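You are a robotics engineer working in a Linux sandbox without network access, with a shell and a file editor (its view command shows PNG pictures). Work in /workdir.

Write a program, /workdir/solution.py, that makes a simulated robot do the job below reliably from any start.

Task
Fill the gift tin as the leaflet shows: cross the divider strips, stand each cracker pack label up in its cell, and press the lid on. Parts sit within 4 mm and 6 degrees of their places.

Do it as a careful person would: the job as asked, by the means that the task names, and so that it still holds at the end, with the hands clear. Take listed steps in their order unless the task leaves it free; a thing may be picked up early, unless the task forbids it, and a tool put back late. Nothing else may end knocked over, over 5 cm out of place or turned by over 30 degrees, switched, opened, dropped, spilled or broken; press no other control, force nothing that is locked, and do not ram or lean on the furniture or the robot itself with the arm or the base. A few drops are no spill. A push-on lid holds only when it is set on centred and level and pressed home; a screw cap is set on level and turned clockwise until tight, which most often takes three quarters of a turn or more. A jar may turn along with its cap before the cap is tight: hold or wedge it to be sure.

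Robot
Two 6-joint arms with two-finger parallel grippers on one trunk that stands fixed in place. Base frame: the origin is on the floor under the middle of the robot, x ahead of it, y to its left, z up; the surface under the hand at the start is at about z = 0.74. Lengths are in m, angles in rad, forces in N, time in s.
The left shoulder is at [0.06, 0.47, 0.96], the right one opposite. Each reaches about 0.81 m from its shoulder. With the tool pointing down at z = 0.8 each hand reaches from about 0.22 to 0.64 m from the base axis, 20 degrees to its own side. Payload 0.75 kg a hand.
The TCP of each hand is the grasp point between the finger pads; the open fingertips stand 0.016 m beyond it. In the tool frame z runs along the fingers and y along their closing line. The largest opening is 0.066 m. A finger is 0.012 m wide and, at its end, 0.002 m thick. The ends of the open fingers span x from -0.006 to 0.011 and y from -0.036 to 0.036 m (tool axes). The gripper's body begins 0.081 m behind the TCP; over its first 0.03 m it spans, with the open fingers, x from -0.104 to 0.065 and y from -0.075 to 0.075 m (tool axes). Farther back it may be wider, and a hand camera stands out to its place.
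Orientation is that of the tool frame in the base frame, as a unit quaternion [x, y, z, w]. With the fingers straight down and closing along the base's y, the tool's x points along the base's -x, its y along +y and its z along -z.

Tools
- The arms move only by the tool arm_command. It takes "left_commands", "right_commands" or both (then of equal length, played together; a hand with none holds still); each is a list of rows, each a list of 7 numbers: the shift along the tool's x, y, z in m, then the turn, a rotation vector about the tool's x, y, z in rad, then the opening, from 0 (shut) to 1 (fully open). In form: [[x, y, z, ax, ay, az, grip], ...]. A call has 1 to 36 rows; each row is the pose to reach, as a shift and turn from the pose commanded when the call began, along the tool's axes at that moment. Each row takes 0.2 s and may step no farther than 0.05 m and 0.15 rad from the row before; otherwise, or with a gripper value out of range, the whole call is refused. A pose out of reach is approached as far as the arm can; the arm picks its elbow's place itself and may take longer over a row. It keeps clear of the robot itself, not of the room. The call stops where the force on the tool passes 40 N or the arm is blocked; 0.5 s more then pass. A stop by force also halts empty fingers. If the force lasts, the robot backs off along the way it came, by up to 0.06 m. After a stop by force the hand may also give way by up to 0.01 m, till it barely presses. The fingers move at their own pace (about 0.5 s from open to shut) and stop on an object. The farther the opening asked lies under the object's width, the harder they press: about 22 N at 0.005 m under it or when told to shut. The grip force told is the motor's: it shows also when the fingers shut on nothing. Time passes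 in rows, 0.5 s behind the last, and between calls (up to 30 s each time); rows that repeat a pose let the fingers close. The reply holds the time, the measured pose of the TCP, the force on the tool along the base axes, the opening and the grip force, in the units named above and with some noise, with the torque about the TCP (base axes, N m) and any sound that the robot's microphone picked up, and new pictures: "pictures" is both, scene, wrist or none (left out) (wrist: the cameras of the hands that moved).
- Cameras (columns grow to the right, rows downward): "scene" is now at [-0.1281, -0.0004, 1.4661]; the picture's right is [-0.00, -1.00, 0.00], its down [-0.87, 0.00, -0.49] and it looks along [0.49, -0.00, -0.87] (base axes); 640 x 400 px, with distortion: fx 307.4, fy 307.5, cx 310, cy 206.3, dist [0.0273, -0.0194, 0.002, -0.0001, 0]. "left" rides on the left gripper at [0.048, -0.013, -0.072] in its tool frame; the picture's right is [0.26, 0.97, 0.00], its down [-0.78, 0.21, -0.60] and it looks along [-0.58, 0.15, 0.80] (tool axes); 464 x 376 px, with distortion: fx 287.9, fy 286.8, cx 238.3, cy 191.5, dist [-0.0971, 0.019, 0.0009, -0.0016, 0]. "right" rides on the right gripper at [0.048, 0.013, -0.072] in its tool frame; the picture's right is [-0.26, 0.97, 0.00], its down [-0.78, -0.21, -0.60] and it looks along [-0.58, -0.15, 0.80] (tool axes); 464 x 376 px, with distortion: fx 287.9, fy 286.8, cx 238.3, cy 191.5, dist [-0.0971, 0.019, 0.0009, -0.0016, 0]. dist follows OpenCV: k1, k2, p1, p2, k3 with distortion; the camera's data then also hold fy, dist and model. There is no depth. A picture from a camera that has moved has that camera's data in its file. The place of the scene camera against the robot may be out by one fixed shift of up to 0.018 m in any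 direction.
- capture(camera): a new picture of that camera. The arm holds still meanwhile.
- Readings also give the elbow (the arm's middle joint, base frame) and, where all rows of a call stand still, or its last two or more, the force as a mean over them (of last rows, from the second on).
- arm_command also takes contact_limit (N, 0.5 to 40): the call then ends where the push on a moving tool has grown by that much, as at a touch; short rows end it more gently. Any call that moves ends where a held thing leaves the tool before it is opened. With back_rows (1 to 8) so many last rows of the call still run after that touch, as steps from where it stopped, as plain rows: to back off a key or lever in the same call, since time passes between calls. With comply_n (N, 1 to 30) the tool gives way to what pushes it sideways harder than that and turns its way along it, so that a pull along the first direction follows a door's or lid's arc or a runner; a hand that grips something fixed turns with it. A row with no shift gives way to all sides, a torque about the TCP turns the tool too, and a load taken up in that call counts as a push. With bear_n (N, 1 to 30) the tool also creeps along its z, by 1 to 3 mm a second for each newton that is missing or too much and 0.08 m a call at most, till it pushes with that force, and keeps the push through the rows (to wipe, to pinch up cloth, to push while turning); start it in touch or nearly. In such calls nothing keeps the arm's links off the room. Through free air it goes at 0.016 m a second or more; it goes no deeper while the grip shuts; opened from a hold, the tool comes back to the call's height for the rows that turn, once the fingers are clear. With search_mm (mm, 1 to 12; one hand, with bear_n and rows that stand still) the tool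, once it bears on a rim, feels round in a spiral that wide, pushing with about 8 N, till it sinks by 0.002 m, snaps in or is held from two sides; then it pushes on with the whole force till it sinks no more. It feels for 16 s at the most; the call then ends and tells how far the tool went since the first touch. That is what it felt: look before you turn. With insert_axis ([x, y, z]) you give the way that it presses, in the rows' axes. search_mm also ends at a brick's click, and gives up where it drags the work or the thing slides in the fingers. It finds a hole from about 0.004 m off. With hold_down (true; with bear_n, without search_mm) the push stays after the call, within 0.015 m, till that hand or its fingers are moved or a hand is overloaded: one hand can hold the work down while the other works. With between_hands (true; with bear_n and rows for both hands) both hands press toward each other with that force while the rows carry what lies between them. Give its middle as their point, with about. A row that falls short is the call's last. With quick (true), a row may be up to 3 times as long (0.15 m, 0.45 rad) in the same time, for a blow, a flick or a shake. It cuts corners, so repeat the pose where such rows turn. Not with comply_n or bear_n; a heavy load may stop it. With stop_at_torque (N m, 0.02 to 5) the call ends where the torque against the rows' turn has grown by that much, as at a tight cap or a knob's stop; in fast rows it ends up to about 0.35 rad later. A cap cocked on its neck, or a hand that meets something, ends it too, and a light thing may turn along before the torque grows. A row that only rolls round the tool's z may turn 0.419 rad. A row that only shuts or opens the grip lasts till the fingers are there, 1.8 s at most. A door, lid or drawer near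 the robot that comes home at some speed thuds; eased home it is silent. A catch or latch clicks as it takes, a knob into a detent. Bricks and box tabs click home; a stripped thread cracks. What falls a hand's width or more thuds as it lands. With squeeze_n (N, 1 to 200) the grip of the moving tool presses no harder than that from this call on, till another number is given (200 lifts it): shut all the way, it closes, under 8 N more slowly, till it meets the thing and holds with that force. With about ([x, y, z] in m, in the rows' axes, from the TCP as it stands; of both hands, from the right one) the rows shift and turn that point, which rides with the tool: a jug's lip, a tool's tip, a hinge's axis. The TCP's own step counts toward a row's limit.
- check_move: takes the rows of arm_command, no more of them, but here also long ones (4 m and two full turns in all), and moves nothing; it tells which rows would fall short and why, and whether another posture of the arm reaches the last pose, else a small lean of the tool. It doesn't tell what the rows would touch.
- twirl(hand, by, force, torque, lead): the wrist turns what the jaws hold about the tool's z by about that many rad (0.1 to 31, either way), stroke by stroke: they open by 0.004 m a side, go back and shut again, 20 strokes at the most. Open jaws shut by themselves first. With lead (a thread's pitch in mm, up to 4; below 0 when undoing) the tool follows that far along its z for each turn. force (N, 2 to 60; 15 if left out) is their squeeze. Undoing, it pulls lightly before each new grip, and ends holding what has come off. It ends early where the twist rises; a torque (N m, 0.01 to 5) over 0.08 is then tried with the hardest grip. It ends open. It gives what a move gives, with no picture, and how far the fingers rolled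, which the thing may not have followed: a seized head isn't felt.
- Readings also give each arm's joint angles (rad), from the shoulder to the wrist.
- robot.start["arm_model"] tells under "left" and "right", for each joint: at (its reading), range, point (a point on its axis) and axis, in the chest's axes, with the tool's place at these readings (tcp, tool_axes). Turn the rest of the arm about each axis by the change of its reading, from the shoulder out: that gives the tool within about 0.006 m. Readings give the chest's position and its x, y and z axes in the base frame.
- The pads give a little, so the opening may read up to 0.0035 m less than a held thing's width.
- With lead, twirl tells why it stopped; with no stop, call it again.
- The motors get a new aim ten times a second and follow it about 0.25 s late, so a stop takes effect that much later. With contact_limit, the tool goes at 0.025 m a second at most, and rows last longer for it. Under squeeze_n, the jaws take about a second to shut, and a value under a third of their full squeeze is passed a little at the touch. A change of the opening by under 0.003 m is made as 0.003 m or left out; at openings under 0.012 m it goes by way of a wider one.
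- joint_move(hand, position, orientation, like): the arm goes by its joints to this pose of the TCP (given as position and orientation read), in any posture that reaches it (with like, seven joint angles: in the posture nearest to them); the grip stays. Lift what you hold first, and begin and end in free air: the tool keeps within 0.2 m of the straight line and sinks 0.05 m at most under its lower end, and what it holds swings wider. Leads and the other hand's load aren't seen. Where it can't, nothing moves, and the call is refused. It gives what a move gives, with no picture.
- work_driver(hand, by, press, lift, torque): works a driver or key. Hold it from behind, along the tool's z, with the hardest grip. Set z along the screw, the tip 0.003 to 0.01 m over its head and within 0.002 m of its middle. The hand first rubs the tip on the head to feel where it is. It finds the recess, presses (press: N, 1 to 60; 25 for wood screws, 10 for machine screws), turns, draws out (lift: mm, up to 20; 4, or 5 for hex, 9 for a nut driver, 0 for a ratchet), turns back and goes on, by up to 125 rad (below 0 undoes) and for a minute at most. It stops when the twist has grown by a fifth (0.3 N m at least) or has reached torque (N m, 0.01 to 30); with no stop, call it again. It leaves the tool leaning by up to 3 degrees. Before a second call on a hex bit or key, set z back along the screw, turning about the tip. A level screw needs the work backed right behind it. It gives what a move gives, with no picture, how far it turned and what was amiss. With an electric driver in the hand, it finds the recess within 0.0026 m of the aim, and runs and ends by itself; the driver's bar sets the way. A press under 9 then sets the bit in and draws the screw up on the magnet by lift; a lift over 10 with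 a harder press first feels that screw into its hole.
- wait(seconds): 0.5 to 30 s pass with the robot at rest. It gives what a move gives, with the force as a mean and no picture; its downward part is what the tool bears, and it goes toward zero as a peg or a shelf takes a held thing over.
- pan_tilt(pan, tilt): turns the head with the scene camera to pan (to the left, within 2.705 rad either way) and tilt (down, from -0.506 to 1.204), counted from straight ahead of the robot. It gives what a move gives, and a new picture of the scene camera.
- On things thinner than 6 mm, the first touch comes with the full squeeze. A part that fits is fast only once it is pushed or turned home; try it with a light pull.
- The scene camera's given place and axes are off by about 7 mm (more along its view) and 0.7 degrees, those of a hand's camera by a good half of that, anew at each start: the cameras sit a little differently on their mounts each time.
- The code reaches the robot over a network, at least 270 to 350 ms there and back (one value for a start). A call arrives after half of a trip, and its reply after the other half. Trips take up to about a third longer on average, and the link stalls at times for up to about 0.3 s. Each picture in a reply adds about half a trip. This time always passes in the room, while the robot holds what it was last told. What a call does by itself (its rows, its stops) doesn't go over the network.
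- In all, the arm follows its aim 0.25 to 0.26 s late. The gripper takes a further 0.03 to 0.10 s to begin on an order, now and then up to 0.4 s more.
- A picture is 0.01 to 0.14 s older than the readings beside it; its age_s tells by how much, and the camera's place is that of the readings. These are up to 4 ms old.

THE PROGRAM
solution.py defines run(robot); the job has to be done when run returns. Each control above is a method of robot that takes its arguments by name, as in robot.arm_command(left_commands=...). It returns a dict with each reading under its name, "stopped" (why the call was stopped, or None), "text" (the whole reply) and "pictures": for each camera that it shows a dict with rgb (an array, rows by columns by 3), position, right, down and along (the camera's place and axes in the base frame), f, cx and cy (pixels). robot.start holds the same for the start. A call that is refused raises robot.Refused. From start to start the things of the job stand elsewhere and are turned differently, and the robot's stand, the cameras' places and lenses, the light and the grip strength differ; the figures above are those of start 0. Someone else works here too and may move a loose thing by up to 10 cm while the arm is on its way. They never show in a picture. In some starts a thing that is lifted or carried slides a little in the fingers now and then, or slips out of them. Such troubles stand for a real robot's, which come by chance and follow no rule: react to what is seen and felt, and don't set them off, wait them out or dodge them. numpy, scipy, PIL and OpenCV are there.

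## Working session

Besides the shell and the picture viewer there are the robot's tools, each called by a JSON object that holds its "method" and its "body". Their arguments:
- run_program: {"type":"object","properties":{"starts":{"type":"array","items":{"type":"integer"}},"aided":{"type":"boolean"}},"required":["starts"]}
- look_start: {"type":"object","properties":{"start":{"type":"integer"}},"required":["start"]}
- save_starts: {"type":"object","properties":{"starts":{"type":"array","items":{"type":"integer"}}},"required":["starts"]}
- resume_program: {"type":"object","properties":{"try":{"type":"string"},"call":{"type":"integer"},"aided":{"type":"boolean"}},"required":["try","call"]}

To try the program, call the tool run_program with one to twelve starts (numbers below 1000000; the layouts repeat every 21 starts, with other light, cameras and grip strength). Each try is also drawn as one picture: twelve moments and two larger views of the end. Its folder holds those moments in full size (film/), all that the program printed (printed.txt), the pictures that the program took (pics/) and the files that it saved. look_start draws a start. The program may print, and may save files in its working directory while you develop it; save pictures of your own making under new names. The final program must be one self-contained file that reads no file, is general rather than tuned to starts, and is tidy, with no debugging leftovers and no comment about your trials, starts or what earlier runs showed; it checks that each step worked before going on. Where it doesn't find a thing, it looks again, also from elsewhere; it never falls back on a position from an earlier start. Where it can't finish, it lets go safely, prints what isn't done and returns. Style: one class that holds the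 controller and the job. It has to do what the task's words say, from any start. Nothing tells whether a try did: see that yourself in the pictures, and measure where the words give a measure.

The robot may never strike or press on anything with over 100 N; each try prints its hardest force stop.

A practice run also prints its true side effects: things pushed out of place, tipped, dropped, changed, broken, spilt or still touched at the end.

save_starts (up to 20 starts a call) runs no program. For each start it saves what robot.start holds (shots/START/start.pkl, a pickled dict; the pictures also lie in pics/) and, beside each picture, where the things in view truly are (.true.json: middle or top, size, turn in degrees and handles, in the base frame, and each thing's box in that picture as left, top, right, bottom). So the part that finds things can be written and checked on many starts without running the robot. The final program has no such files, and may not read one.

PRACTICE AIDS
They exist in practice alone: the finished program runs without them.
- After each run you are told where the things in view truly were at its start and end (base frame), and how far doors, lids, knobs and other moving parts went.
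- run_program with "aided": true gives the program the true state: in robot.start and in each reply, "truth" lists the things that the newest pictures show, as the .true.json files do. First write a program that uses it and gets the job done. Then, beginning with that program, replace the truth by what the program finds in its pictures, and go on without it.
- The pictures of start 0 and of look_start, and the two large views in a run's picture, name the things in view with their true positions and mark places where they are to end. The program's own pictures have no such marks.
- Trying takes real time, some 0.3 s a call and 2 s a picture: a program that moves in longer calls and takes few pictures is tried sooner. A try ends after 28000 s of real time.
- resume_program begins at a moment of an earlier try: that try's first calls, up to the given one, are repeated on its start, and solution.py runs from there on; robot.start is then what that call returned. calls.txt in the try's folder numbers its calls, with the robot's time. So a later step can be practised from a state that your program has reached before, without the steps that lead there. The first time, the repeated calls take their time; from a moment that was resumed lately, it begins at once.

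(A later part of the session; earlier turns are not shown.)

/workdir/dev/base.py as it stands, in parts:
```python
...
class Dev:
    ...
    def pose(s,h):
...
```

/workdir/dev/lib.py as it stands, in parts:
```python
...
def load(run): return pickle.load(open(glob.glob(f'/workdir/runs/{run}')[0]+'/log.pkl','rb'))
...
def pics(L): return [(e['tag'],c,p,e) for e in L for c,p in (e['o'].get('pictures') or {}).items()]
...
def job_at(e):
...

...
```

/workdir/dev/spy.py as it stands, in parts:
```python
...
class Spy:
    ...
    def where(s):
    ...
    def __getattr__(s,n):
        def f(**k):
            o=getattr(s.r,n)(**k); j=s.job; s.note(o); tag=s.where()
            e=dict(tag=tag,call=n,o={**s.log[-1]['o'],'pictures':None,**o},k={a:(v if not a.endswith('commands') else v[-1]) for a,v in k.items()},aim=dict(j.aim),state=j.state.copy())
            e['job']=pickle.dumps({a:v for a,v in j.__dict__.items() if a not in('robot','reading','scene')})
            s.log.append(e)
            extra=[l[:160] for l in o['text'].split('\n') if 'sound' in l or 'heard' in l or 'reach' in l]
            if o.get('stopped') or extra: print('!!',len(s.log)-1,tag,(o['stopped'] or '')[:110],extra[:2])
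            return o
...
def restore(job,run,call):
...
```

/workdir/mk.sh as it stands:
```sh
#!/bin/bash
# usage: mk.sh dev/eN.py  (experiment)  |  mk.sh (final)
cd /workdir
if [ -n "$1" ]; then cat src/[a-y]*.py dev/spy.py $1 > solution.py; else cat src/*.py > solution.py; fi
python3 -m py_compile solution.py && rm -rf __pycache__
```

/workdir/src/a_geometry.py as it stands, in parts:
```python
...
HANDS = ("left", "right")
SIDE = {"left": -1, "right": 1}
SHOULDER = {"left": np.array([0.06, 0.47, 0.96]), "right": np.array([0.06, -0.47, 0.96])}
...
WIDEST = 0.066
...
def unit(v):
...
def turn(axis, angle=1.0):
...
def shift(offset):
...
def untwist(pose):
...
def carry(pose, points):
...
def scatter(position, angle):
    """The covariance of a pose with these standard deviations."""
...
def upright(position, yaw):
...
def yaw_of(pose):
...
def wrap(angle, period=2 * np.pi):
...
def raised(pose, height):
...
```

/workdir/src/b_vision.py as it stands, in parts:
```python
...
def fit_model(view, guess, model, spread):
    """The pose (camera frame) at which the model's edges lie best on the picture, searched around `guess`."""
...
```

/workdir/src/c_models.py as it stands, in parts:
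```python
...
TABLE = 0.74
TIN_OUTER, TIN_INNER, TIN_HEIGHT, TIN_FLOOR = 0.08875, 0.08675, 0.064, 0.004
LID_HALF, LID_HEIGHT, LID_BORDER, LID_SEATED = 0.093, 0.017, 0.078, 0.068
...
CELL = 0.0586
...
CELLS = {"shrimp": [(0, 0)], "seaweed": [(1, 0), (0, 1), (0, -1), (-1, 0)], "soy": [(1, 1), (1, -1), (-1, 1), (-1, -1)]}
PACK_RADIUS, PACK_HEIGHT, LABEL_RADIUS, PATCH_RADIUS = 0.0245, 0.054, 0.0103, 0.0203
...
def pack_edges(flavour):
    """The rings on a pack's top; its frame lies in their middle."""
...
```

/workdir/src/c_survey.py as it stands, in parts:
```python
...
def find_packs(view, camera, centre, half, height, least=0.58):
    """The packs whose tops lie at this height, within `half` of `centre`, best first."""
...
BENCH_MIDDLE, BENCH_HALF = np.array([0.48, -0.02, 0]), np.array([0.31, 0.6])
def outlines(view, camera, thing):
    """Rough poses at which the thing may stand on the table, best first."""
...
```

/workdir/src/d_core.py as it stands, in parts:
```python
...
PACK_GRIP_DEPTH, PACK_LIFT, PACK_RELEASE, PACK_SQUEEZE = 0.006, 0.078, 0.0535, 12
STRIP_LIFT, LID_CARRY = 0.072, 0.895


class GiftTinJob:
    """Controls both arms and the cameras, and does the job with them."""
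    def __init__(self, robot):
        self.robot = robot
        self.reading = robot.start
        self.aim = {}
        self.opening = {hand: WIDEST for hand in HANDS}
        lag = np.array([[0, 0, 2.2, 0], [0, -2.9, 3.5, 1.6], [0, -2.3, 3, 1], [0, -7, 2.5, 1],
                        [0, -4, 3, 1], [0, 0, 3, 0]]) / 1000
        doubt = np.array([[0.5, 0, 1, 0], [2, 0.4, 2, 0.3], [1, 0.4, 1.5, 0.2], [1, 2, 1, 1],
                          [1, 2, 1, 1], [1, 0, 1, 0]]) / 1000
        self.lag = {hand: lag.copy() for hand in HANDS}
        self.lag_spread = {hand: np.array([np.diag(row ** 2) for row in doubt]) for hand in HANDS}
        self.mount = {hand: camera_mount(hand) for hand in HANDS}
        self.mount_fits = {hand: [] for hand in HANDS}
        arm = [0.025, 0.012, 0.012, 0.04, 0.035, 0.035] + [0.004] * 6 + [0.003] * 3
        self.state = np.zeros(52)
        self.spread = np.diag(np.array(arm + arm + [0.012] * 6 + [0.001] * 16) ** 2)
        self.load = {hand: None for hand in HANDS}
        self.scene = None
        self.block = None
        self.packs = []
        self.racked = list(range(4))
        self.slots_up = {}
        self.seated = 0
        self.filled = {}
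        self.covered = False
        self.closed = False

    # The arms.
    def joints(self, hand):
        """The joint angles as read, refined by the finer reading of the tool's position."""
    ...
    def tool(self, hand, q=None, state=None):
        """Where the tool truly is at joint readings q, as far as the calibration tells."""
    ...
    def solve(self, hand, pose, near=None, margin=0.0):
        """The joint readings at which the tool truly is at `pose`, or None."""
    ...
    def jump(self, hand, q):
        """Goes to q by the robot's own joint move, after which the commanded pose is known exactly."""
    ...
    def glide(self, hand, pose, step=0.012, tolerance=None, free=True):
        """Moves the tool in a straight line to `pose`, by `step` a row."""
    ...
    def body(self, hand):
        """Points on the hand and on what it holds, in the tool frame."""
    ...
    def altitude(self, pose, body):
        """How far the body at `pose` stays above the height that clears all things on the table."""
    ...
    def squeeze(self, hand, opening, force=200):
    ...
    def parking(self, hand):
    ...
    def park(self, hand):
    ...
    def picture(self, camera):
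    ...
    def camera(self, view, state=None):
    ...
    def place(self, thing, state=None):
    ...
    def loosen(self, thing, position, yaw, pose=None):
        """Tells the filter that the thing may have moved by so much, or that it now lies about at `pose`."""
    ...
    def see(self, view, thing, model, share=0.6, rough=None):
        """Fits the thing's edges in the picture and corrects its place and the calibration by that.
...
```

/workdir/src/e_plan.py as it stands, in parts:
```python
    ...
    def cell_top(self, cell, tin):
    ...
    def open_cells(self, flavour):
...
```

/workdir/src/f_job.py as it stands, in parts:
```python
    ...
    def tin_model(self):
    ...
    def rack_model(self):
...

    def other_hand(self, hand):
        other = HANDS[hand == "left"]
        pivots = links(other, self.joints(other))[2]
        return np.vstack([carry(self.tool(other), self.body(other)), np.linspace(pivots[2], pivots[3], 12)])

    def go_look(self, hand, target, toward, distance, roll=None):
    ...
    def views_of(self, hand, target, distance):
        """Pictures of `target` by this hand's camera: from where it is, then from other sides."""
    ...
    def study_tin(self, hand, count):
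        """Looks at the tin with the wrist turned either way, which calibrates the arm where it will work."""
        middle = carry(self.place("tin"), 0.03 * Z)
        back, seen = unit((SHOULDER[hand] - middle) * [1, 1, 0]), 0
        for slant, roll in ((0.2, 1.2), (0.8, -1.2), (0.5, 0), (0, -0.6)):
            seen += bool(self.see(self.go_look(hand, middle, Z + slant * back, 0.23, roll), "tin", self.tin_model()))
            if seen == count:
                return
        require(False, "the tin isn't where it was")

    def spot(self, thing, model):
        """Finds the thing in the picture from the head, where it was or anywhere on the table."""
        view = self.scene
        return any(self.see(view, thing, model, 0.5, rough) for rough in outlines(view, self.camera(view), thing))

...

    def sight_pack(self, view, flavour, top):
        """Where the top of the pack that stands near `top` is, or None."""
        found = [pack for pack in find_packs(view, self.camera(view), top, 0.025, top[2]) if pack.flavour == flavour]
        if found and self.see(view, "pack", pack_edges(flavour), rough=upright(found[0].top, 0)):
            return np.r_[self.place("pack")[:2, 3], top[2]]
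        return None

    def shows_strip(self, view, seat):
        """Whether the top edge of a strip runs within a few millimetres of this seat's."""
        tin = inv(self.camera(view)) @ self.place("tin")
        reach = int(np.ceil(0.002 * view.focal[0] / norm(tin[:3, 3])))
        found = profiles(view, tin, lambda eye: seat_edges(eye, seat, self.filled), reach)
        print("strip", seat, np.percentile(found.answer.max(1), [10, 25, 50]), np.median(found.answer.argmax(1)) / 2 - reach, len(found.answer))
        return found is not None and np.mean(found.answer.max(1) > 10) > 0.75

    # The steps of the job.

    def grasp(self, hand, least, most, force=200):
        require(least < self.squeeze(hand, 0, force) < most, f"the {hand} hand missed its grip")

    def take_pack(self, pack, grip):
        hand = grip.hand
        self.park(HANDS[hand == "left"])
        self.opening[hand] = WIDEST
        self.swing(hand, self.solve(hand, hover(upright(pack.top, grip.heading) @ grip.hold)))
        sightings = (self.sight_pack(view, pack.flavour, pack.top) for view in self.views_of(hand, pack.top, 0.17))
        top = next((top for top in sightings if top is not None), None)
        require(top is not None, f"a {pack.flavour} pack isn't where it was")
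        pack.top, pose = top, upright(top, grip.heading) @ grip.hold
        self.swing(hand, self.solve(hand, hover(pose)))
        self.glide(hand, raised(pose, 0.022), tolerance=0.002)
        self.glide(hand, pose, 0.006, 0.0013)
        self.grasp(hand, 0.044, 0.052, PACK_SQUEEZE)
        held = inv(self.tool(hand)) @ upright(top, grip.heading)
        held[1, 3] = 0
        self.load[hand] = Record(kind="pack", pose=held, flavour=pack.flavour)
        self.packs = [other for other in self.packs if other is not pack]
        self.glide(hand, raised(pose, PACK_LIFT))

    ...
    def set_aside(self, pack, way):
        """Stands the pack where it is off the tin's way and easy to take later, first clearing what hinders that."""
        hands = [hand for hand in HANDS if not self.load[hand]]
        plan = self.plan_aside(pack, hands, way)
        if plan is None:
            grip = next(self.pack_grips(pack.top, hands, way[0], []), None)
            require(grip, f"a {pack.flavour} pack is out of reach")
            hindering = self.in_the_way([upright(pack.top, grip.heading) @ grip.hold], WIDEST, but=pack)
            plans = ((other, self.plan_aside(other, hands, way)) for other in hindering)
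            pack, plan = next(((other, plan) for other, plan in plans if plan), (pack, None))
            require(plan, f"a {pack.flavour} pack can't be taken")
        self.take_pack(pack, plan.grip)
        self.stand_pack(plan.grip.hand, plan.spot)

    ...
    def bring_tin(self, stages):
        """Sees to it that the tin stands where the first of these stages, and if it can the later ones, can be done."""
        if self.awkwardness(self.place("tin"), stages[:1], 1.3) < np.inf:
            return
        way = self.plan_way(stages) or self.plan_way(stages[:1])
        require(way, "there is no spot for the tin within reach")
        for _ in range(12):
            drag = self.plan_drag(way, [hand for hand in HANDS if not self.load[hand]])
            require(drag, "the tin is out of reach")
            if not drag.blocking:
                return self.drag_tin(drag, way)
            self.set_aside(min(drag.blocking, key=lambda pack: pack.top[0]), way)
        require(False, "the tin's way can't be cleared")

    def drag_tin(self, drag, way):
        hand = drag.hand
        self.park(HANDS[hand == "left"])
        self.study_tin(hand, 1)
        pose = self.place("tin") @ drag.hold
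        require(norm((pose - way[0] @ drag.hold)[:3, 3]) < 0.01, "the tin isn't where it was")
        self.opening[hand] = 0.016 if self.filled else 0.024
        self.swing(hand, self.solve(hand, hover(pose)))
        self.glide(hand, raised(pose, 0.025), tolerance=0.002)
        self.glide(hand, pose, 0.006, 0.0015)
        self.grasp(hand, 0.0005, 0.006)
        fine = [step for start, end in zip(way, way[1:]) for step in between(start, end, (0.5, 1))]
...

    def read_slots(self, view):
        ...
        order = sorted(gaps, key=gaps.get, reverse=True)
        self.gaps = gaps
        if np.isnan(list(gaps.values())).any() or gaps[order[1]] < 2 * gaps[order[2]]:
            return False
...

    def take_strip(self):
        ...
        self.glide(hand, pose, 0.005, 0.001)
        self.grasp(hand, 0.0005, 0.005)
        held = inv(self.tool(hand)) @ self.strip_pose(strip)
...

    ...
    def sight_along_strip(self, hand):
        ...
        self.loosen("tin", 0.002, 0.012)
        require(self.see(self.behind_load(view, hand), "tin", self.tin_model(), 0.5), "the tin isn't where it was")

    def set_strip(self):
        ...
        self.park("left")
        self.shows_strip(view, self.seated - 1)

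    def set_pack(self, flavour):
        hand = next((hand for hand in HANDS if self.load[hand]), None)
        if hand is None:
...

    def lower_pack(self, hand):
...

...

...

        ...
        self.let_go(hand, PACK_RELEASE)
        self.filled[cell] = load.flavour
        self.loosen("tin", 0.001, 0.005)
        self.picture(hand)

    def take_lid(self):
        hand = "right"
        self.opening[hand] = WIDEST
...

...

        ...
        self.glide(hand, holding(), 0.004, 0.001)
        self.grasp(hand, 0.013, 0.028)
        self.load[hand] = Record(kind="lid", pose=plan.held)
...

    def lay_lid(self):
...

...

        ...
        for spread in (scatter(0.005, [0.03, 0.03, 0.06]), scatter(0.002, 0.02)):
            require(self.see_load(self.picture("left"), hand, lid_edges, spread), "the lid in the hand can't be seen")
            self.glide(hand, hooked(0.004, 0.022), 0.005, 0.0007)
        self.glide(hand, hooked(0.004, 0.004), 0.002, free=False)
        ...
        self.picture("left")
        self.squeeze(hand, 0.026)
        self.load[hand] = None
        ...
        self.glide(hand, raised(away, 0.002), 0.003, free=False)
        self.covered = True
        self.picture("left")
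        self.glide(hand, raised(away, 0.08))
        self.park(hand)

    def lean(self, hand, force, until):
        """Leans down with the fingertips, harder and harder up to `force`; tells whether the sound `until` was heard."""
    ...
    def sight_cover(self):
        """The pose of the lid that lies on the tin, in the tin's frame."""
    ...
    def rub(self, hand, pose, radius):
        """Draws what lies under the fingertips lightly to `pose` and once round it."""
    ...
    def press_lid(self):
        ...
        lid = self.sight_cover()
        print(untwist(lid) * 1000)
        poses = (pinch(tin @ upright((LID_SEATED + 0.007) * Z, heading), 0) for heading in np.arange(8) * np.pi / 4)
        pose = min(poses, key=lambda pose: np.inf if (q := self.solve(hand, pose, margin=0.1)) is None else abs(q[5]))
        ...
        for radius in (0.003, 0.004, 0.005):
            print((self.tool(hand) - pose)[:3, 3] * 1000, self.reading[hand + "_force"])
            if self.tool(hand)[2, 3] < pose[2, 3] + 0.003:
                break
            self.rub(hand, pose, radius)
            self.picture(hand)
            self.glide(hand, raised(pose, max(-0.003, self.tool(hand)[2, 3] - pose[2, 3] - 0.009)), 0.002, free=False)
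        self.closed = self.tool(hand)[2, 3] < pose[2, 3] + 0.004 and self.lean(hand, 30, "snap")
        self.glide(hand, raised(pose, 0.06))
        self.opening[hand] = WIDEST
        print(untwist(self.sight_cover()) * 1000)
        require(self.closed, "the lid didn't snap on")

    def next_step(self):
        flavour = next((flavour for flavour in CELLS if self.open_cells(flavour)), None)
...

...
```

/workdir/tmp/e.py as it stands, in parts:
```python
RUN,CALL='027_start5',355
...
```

```bash
cd /workdir && python3 - <<'E'
s=open('src/f_job.py').read()
s=s.replace("        print(untwist(lid) * 1000)\n","").replace("""            print((self.tool(hand) - pose)[:3, 3] * 1000, self.reading[hand + "_force"])\n""","")
s=s.replace("            self.rub(hand, pose, radius)\n            self.picture(hand)\n","            self.rub(hand, pose, radius)\n")
s=s.replace('''        self.closed = self.tool(hand)[2, 3] < pose[2, 3] + 0.004 and self.lean(hand, 30, "snap")
        self.glide(hand, raised(pose, 0.06))
        self.opening[hand] = WIDEST
        print(untwist(self.sight_cover()) * 1000)
        require(self.closed, "the lid didn't snap on")
''','''        self.snapped |= self.tool(hand)[2, 3] < pose[2, 3] + 0.004 and self.lean(hand, 30, "snap")
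        self.glide(hand, raised(pose, 0.06))
        self.opening[hand] = WIDEST
        lid = self.sight_cover()
        require(self.snapped and lid[2, 3] < LID_SEATED + 0.003 and norm(lid[2, :2]) < 0.03, "the lid isn't home")
        self.closed = True
''')
s=s.replace('''        print("strip", seat, np.percentile(found.answer.max(1), [10, 25, 50]), np.median(found.answer.argmax(1)) / 2 - reach, len(found.answer))
''','')
s=s.replace("        self.gaps = gaps\n","")
s=s.replace('''        self.shows_strip(view, self.seated - 1)
''','''        require(self.shows_strip(view, self.seated - 1), "the strip isn't in its seat")
''')
s=s.replace('''        self.filled[cell] = load.flavour
        self.loosen("tin", 0.001, 0.005)
        self.picture(hand)
''','''        self.loosen("tin", 0.001, 0.005)
        views = self.views_of(hand, self.cell_top(cell, self.place("tin")), 0.2)
        require(any(self.shows_pack(view, cell) for view in views), "the pack doesn't stand in its cell")
        self.filled[cell] = load.flavour
''')
s=s.replace('''    # The steps of the job.
''','''    def shows_pack(self, view, cell):
        """Whether the pack that belongs in this cell stands in it, label up."""
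        flavour, top = next(name for name in CELLS if cell in CELLS[name]), self.cell_top(cell, self.place("tin"))
        guess = inv(self.camera(view)) @ upright(top, 0)
        fit = fit_model(view, guess, pack_edges(flavour), scatter([0.002, 0.002, 0.002], [0.03, 0.03, 0.001]))
        if fit is None or fit.hits.sum() < 35:
            return False
        miss = untwist(inv(guess) @ fit.pose)
        return fit.share > 0.6 and norm(miss[:2]) < 0.006 and miss[2] < 0.005 and norm(miss[3:5]) < 0.1

    # The steps of the job.
''')
a=s.index('    def spot(self'); b=s.index('    def sight_pack')
s=s[:a]+'''    def overviews(self):
        """Pictures of the bench: the last one from the head, then new ones from each free hand in turn."""
        yield self.scene
        for x, hand in product((0.4, 0.58), self.free_hands()):
            view = self.go_look(hand, np.array([x, -0.2 * SIDE[hand], TABLE]), [-0.4, 0, 1], 0.36)
            self.park(hand)
            yield view

    def spot(self, thing, model):
        """Finds the thing wherever it stands on the table."""
        require(any(self.see(view, thing, model, 0.55, rough) for view in self.overviews()
                    for rough in outlines(view, self.camera(view), thing)), f"the {thing} can't be seen")

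    def spot_packs(self):
        """Finds the packs that stand on the table, looking on until all that are still wanted are found."""
        held = [load.flavour for load in self.load.values() if load and load.kind == "pack"]
        wanted = {flavour: len(self.open_cells(flavour)) - held.count(flavour) for flavour in CELLS}
        self.packs = []
        for view in self.overviews():
            for pack in find_packs(view, self.camera(view), BENCH_MIDDLE, BENCH_HALF, TABLE + PACK_HEIGHT):
                outside = np.abs(carry(inv(self.place("tin")), pack.top)[:2]).max() > TIN_OUTER
                if outside and wanted[pack.flavour] and all(norm(pack.top - other.top) > 0.04 for other in self.packs):
                    wanted[pack.flavour] -= 1
                    self.packs.append(pack)
            if not any(wanted.values()):
                return

    def look_over(self):
        """Finds all things anew, and with that calibrates the cameras against the arms."""
        self.scene = self.picture("scene")
        if not self.holder("lid"):
            self.spot("lid", lid_edges)
            self.block = self.block if self.covered else self.place("lid")
        if self.covered:
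            lid = self.place("lid")
            return self.loosen("tin", 0.002, 0.01, upright([*lid[:2, 3], TABLE], yaw_of(lid)))
        self.spot("tin", self.tin_model())
        if self.racked:
            self.spot("rack", self.rack_model())
        for hand in self.free_hands():
            self.study_tin(hand, 2)
            self.park(hand)
        self.spot_packs()

'''+s[b:]
s=s.replace('''    def other_hand(self, hand):''','''    def free_hands(self):
        return [hand for hand in HANDS if not self.load[hand]]

    def holder(self, kind):
        return next((hand for hand in HANDS if self.load[hand] and self.load[hand].kind == kind), None)

    def other_hand(self, hand):''')
s=s.replace("[hand for hand in HANDS if not self.load[hand]])","self.free_hands())").replace("hands = [hand for hand in HANDS if not self.load[hand]]","hands = self.free_hands()")
s=s.replace("hand = next((hand for hand in HANDS if self.load[hand]), None)",'hand = self.holder("pack")')
s=s.replace('''        self.picture("left")
        self.squeeze(hand, 0.026)''','''        self.squeeze(hand, 0.026)''').replace('''        self.covered = True
        self.picture("left")
''','''        self.covered = True
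''')
s=s.replace('''"tin", self.tin_model(), 0.5)''','''"tin", self.tin_model())''')
s=s[:s.index('    def next_step')].rstrip()+"\n"
open('src/f_job.py','w').write(s)
s=open('src/d_core.py').read()
s=s.replace("        self.closed = False\n","        self.snapped = False\n        self.closed = False\n")
s=s.replace("STRIP_LIFT, LID_CARRY = 0.072, 0.895\n","STRIP_LIFT, LID_CARRY = 0.072, 0.895\nGRIP_WIDTHS = {\"strip\": (0.0005, 0.005), \"wall\": (0.0005, 0.006), \"pack\": (0.044, 0.052), \"lid\": (0.012, 0.028)}\n")
open('src/d_core.py','w').write(s)
s=open('src/f_job.py').read()
s=s.replace('''    def grasp(self, hand, least, most, force=200):
        require(least < self.squeeze(hand, 0, force) < most, f"the {hand} hand missed its grip")
''','''    def grips(self, hand, kind):
        least, most = GRIP_WIDTHS[kind]
        return least < self.reading[hand + "_opening"] < most

    def grasp(self, hand, kind, force=200):
        self.squeeze(hand, 0, force)
        require(self.grips(hand, kind), f"the {hand} hand missed the {kind}")
''')
s=s.replace("self.grasp(hand, 0.044, 0.052, PACK_SQUEEZE)",'self.grasp(hand, "pack", PACK_SQUEEZE)').replace("self.grasp(hand, 0.0005, 0.006)",'self.grasp(hand, "wall")').replace("self.grasp(hand, 0.0005, 0.005)",'self.grasp(hand, "strip")').replace("self.grasp(hand, 0.013, 0.028)",'self.grasp(hand, "lid")')
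open('src/f_job.py','w').write(s)
E
cat > src/g_work.py <<'E'

    # The job as a whole.

    def wake(self):
        """Takes both arms from where they start to their resting places and turns the head to the bench."""
        for hand in HANDS:
            self.view(hand, self.reading)
        for hand in HANDS:
            self.jump(hand, self.parking(hand))
        self.reading = self.robot.pan_tilt(pan=0, tilt=1.0)

    def withdraw(self, hand):
        """Takes the hand straight up and out of the way, with its load if that is still in it."""
        if self.load[hand] and not self.grips(hand, self.load[hand].kind):
            self.load[hand] = None
        if not self.load[hand] and self.opening[hand] == 0:
            self.squeeze(hand, min(WIDEST, self.reading[hand + "_opening"] + 0.012))
        lack = 0.01 - self.altitude(self.tool(hand), self.body(hand))
        if lack > 0 and not self.load[hand] and self.tool(hand)[2, 2] > -0.55:
            self.glide(hand, self.tool(hand) @ shift(-0.025 * Z), 0.005, free=False)
        if lack > 0:
            inward = unit((SHOULDER[hand] - self.tool(hand)[:3, 3]) * [1, 1, 0])
            goals = (shift(lack * (Z + slope * inward)) @ self.tool(hand) for slope in (0, 0.3, -0.3, 0.8))
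            goal = next((goal for goal in goals if self.solve(hand, goal, self.joints(hand)) is not None), None)
            if goal is not None:
                self.glide(hand, goal, 0.006, free=False)
        if not self.load[hand]:
            self.opening[hand] = WIDEST
        self.park(hand)

    def withdraw_both(self):
        for hand in sorted(HANDS, key=lambda hand: -self.tool(hand)[2, 3]):
            self.withdraw(hand)

    def next_step(self):
        flavour = next((flavour for flavour in CELLS if self.open_cells(flavour)), None)
        if self.seated < 4:
            self.bring_tin(["strips", "packs", "lid"])
            self.set_strip()
        elif flavour:
            self.bring_tin(["packs", "lid"])
            self.set_pack(flavour)
        elif self.covered:
            self.press_lid()
        elif self.holder("lid"):
            self.lay_lid()
        else:
            self.bring_tin(["lid"])
            self.park("left")
            self.take_lid()

    def work(self):
        self.wake()
        for _ in range(MOST_SETBACKS):
            try:
                self.withdraw_both()
                self.look_over()
                while not self.closed:
                    self.next_step()
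                break
            except (RuntimeError, self.robot.Refused) as setback:
                print(f"Looking again: {setback}.")
        self.withdraw_both()
        print("The tin is filled and closed." if self.closed else "Not done.")
E
cat > src/z_run.py <<'E'


def run(robot):
    GiftTinJob(robot).work()
E
sed -i 's/^STRIP_LIFT, LID_CARRY = 0.072, 0.895/&\nMOST_SETBACKS = 5/' src/d_core.py
cat > dev/e15.py <<'E'
plain_require=require
def require(c,m):
    if not c: print('@',len(SPY[0].log)-1+SPY[0].log[0].get('offset',0),SPY[0].where(),end=': ')
    plain_require(c,m)
SPY=[]
def report(spy):
    L=spy.log; k=[i for i,e in enumerate(L) if 'take_lid' in e['tag']]
    seen={}
    for e in L[:k[0] if k else None]:
        tr=(e['o'].get('truth') or []) if e['o'].get('pictures') else []
        T=[t for t in tr if 'gift' in t['name']]
        if not T: continue
        T=upright(T[0]['centre'],wrap(np.radians(T[0]['yaw']),np.pi/2))
        for t in tr:
            p=carry(inv(T),t['centre'])
            if 'pack' in t['name'] and np.abs(p[:2]).max()<.09:
                c=np.rint(p[:2]/CELL); seen[tuple(c)]=(norm(p[:2]-c*CELL)*1000,p[2]*1000,t['tilt'])
    if seen: print('packs',len(seen),'worst',np.max(list(seen.values()),0))
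def experiment(job,spy):
    SPY.append(spy)
    if 'RUN' in globals(): restore(job,RUN,CALL); job.wake=lambda:None
    job.work(); report(spy)
E
sed -i "s/not in('robot','reading','scene')})/not in('robot','reading','scene','wake')})/; s/if o.get('stopped') or extra: print('!!',len(s.log)-1,/if o.get('stopped') or [x for x in extra if 'snap' not in x]: print('!!',len(s.log)-1+s.log[0].get('offset',0),/" dev/spy.py
./mk.sh dev/e15.py; python3 - <<'E'
exec(open('/workdir/dev/lib.py').read())
P=pics(load('027_start5'))
for i,(t,c,p,e) in enumerate(P):
    if t.endswith('lower_pack'):
        j=job_at(e); v=j.view(c,e['o']); print(i,[int(j.shows_pack(v,cell)) for f in CELLS for cell in CELLS[f]],[int(cell in j.filled) for f in CELLS for cell in CELLS[f]])
E
```

```text
10 [1, 0, 0, 0, 0, 0, 0, 0, 0] [1, 0, 0, 0, 0, 0, 0, 0, 0]
13 [1, 0, 1, 0, 0, 0, 0, 0, 0] [1, 0, 1, 0, 0, 0, 0, 0, 0]
16 [1, 0, 1, 0, 1, 0, 0, 0, 0] [1, 0, 1, 0, 1, 0, 0, 0, 0]
19 [1, 0, 1, 1, 1, 0, 0, 0, 0] [1, 0, 1, 1, 1, 0, 0, 0, 0]
22 [0, 1, 0, 0, 0, 0, 0, 0, 0] [1, 1, 1, 1, 1, 0, 0, 0, 0]
25 [1, 1, 1, 1, 1, 0, 0, 1, 0] [1, 1, 1, 1, 1, 0, 0, 1, 0]
28 [1, 1, 1, 1, 1, 1, 0, 0, 0] [1, 1, 1, 1, 1, 1, 0, 1, 0]
31 [0, 0, 0, 1, 0, 0, 0, 0, 1] [1, 1, 1, 1, 1, 1, 0, 1, 1]
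34 [0, 1, 0, 0, 0, 0, 1, 0, 0] [1, 1, 1, 1, 1, 1, 1, 1, 1]
```

{"method": "run_program", "body": {"starts": [0,1,2,3], "aided": true}}

```text
start 0: the program ran to its end; ended at 1198 s after 364 calls; force stops 0; side effects: tin nori is still touched; picture: runs/029_start0/film.png
truly, at the start (base frame, m): gift tin middle [0.523, 0.014, 0.772], turned -88.0 degrees; divider strip middle [0.521, -0.118, 0.765], turned -2.0 degrees; divider strip middle [0.52, -0.152, 0.765], turned -2.0 degrees; divider strip middle [0.519, -0.186, 0.765], turned -2.0 degrees; divider strip middle [0.518, -0.22, 0.765], turned -2.0 degrees; seaweed cracker pack middle [0.294, 0.079, 0.767], turned 13.0 degrees; soy cracker pack middle [0.354, 0.173, 0.767], turned 73.0 degrees; soy cracker pack middle [0.353, 0.442, 0.767], turned 82.0 degrees; soy cracker pack middle [0.378, 0.025, 0.767], turned -82.0 degrees; seaweed cracker pack middle [0.298, 0.286, 0.767], turned -118.0 degrees; shrimp cracker pack middle [0.72, 0.401, 0.767], turned 162.0 degrees; seaweed cracker pack middle [0.552, 0.174, 0.767], turned 128.0 degrees; seaweed cracker pack middle [0.678, 0.287, 0.767], turned 52.0 degrees; soy cracker pack middle [0.439, 0.199, 0.767], turned 114.0 degrees; tin lid middle [0.387, -0.365, 0.794], turned -115.0 degrees; scorched heating bar middle [0.53, 0.505, 0.758], turned 0.0 degrees
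truly, at the end (base frame, m): gift tin middle [0.287, 0.007, 0.772], turned -95.0 degrees; divider strip middle [0.257, 0.01, 0.761], turned -95.0 degrees; divider strip middle [0.315, 0.004, 0.761], turned 85.0 degrees; divider strip middle [0.289, 0.036, 0.761], turned -5.0 degrees; divider strip middle [0.284, -0.022, 0.761], turned -5.0 degrees; seaweed cracker pack middle [0.399, 0.296, 0.767], turned 53.0 degrees; soy cracker pack middle [0.354, 0.173, 0.767], turned 73.0 degrees; soy cracker pack middle [0.353, 0.442, 0.767], turned 82.0 degrees; soy cracker pack middle [0.282, 0.387, 0.767], turned -72.0 degrees; seaweed cracker pack middle [0.298, 0.286, 0.767], turned -118.0 degrees; shrimp cracker pack middle [0.286, 0.006, 0.771], turned -37.0 degrees; seaweed cracker pack middle [0.552, 0.174, 0.767], turned 128.0 degrees; seaweed cracker pack middle [0.286, 0.47, 1.033], turned 76.0 degrees; soy cracker pack middle [0.439, 0.199, 0.767], turned 114.0 degrees; tin lid middle [0.387, -0.365, 0.794], turned -115.0 degrees; lid block middle [0.387, -0.365, 0.77], turned -115.0 degrees
@ 117 next_step/set_strip: Looking again: the strip catches above its seat.
@ 152 next_step/set_strip/sight_along_strip: Looking again: the tin isn't where it was.
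!! 310 set_pack/take_pack/glide stopped in row 8 (left hand): the held thing left the tool; the commanded pose is now the measured one []
@ 310 set_pack/take_pack/glide: Looking again: the left arm was stopped.
@ 351 next_step/set_pack/lower_pack: Looking again: the pack didn't go into its cell.
@ 362 set_pack/lower_pack/check_pack: Looking again: the pack in the hand can't be seen.
Not done.
packs 2 worst [ 8.9 88.   9. ]
calls 365 pics 66

start 1: the program ran to its end; ended at 478 s after 130 calls; force stops 0; side effects: tin strip is still touched; picture: runs/029_start1/film.png
truly, at the start (base frame, m): gift tin middle [0.515, 0.04, 0.772], turned -89.0 degrees; divider strip middle [0.544, -0.11, 0.765], turned 2.0 degrees; divider strip middle [0.546, -0.144, 0.765], turned 2.0 degrees; divider strip middle [0.547, -0.178, 0.765], turned 2.0 degrees; divider strip middle [0.549, -0.212, 0.765], turned 2.0 degrees; seaweed cracker pack middle [0.653, -0.056, 0.767], turned 89.0 degrees; soy cracker pack middle [0.416, 0.275, 0.767], turned 15.0 degrees; soy cracker pack middle [0.634, 0.273, 0.767], turned 88.0 degrees; soy cracker pack middle [0.35, 0.149, 0.767], turned -107.0 degrees; seaweed cracker pack middle [0.546, 0.376, 0.767], turned -170.0 degrees; shrimp cracker pack middle [0.556, 0.292, 0.767], turned -139.0 degrees; seaweed cracker pack middle [0.564, 0.182, 0.767], turned -69.0 degrees; seaweed cracker pack middle [0.478, 0.193, 0.767], turned -167.0 degrees; soy cracker pack middle [0.654, 0.357, 0.767], turned -47.0 degrees; tin lid middle [0.427, -0.349, 0.794], turned -87.0 degrees; strip rack middle [0.546, -0.161, 0.749], turned -88.0 degrees
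truly, at the end (base frame, m): gift tin middle [0.293, 0.008, 0.772], turned -89.0 degrees; divider strip middle [0.3, -0.465, 1.031], turned 180.0 degrees; divider strip middle [0.546, -0.144, 0.765], turned 2.0 degrees; divider strip middle [0.547, -0.178, 0.765], turned 2.0 degrees; divider strip middle [0.549, -0.212, 0.765], turned 2.0 degrees; seaweed cracker pack middle [0.653, -0.056, 0.767], turned 89.0 degrees; soy cracker pack middle [0.416, 0.275, 0.767], turned 15.0 degrees; soy cracker pack middle [0.634, 0.273, 0.767], turned 88.0 degrees; soy cracker pack middle [0.305, 0.449, 0.767], turned -61.0 degrees; seaweed cracker pack middle [0.546, 0.376, 0.767], turned -170.0 degrees; shrimp cracker pack middle [0.556, 0.292, 0.767], turned -139.0 degrees; seaweed cracker pack middle [0.564, 0.182, 0.767], turned -69.0 degrees; seaweed cracker pack middle [0.478, 0.193, 0.767], turned -167.0 degrees; soy cracker pack middle [0.654, 0.357, 0.767], turned -47.0 degrees; tin lid middle [0.427, -0.349, 0.794], turned -87.0 degrees; thumb nut middle [0.48, 0.662, 0.817], turned -90.0 degrees
@ 75 next_step/set_strip: Looking again: the strip in the hand can't be seen.
@ 88 next_step/set_strip: Looking again: the strip in the hand can't be seen.
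@ 101 next_step/set_strip: Looking again: the strip in the hand can't be seen.
@ 114 next_step/set_strip: Looking again: the strip in the hand can't be seen.
@ 127 next_step/set_strip: Looking again: the strip in the hand can't be seen.
Not done.
calls 131 pics 35

start 2: the program ran to its end; ended at 1169 s after 365 calls; force stops 0; side effects: tin soy is still touched; picture: runs/029_start2/film.png
truly, at the start (base frame, m): gift tin middle [0.484, 0.036, 0.772], turned -90.0 degrees; divider strip middle [0.502, -0.088, 0.765], turned 2.0 degrees; divider strip middle [0.503, -0.122, 0.765], turned 2.0 degrees; divider strip middle [0.504, -0.156, 0.765], turned 2.0 degrees; divider strip middle [0.505, -0.19, 0.765], turned 2.0 degrees; seaweed cracker pack middle [0.456, 0.184, 0.767], turned -112.0 degrees; soy cracker pack middle [0.708, 0.363, 0.767], turned 105.0 degrees; soy cracker pack middle [0.472, 0.326, 0.767], turned 49.0 degrees; soy cracker pack middle [0.658, 0.177, 0.767], turned -7.0 degrees; seaweed cracker pack middle [0.311, 0.073, 0.767], turned -180.0 degrees; shrimp cracker pack middle [0.609, 0.356, 0.767], turned 104.0 degrees; seaweed cracker pack middle [0.572, 0.182, 0.767], turned -167.0 degrees; seaweed cracker pack middle [0.643, 0.281, 0.767], turned -175.0 degrees; soy cracker pack middle [0.365, 0.238, 0.767], turned 138.0 degrees; tin lid middle [0.517, -0.341, 0.794], turned -82.0 degrees; strip rack middle [0.503, -0.139, 0.749], turned -88.0 degrees
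truly, at the end (base frame, m): gift tin middle [0.295, 0.008, 0.772], turned -91.0 degrees; divider strip middle [0.266, 0.008, 0.761], turned 89.0 degrees; divider strip middle [0.324, 0.007, 0.761], turned 89.0 degrees; divider strip middle [0.295, 0.037, 0.761], turned -1.0 degrees; divider strip middle [0.294, -0.022, 0.761], turned -1.0 degrees; seaweed cracker pack middle [0.352, 0.006, 0.771], turned -91.0 degrees; soy cracker pack middle [0.708, 0.363, 0.767], turned 105.0 degrees; soy cracker pack middle [0.472, 0.326, 0.767], turned 49.0 degrees; soy cracker pack middle [0.305, 0.469, 1.026], turned -141.0 degrees; seaweed cracker pack middle [0.235, 0.008, 0.771], turned -67.0 degrees; shrimp cracker pack middle [0.296, 0.007, 0.771], turned 51.0 degrees; seaweed cracker pack middle [0.295, 0.066, 0.771], turned 154.0 degrees; seaweed cracker pack middle [0.293, -0.05, 0.771], turned 131.0 degrees; soy cracker pack middle [0.365, 0.238, 0.767], turned 138.0 degrees; tin lid middle [0.517, -0.341, 0.794], turned -82.0 degrees; scorched heating bar middle [0.53, 0.505, 0.758], turned 0.0 degrees
@ 109 next_step/set_strip: Looking again: the strip catches above its seat.
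@ 330 next_step/set_pack/lower_pack: Looking again: the tin isn't where it was.
@ 341 next_step/set_pack/lower_pack: Looking again: the tin isn't where it was.
@ 352 next_step/set_pack/lower_pack: Looking again: the tin isn't where it was.
@ 363 next_step/set_pack/lower_pack: Looking again: the tin isn't where it was.
Not done.
packs 6 worst [ 1.9 77.   1. ]
calls 366 pics 72

start 3: the program ran to its end; ended at 1101 s after 337 calls; force stops 0; side effects: tin soy is still touched; picture: runs/029_start3/film.png
truly, at the start (base frame, m): gift tin middle [0.51, -0.07, 0.772], turned -90.0 degrees; divider strip middle [0.427, -0.237, 0.765], turned -1.0 degrees; divider strip middle [0.427, -0.271, 0.765], turned -1.0 degrees; divider strip middle [0.426, -0.305, 0.765], turned -1.0 degrees; divider strip middle [0.425, -0.339, 0.765], turned -1.0 degrees; seaweed cracker pack middle [0.478, 0.191, 0.767], turned -2.0 degrees; soy cracker pack middle [0.409, 0.274, 0.767], turned -112.0 degrees; soy cracker pack middle [0.335, -0.027, 0.767], turned 130.0 degrees; soy cracker pack middle [0.626, -0.221, 0.767], turned -98.0 degrees; seaweed cracker pack middle [0.378, 0.131, 0.767], turned 151.0 degrees; shrimp cracker pack middle [0.748, 0.263, 0.767], turned -170.0 degrees; seaweed cracker pack middle [0.625, 0.085, 0.767], turned -106.0 degrees; seaweed cracker pack middle [0.578, 0.208, 0.767], turned 135.0 degrees; soy cracker pack middle [0.672, 0.173, 0.767], turned 175.0 degrees; tin lid middle [0.426, -0.494, 0.794], turned -69.0 degrees; strip rack middle [0.426, -0.288, 0.749], turned -91.0 degrees
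truly, at the end (base frame, m): gift tin middle [0.292, 0.012, 0.772], turned -90.0 degrees; divider strip middle [0.263, 0.012, 0.761], turned 90.0 degrees; divider strip middle [0.321, 0.012, 0.761], turned -90.0 degrees; divider strip middle [0.292, 0.042, 0.761], turned 180.0 degrees; divider strip middle [0.292, -0.017, 0.761], turned 0.0 degrees; seaweed cracker pack middle [0.232, 0.011, 0.771], turned 6.0 degrees; soy cracker pack middle [0.409, 0.274, 0.767], turned -112.0 degrees; soy cracker pack middle [0.361, 0.362, 0.767], turned 168.0 degrees; soy cracker pack middle [0.626, -0.221, 0.767], turned -98.0 degrees; seaweed cracker pack middle [0.35, 0.01, 0.771], turned 172.0 degrees; shrimp cracker pack middle [0.291, 0.013, 0.771], turned -155.0 degrees; seaweed cracker pack middle [0.291, 0.07, 0.771], turned -23.0 degrees; seaweed cracker pack middle [0.292, -0.047, 0.771], turned 97.0 degrees; soy cracker pack middle [0.31, 0.467, 1.023], turned 13.0 degrees; tin lid middle [0.426, -0.494, 0.794], turned -69.0 degrees; thumb nut middle [0.48, 0.562, 0.817], turned -90.0 degrees
@ 291 next_step/set_pack/lower_pack: Looking again: the tin isn't where it was.
@ 302 next_step/set_pack/lower_pack: Looking again: the tin isn't where it was.
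@ 313 next_step/set_pack/lower_pack: Looking again: the tin isn't where it was.
@ 324 next_step/set_pack/lower_pack: Looking again: the tin isn't where it was.
@ 335 next_step/set_pack/lower_pack: Looking again: the tin isn't where it was.
Not done.
packs 6 worst [ 2.1 78.   1. ]
calls 338 pics 67
```

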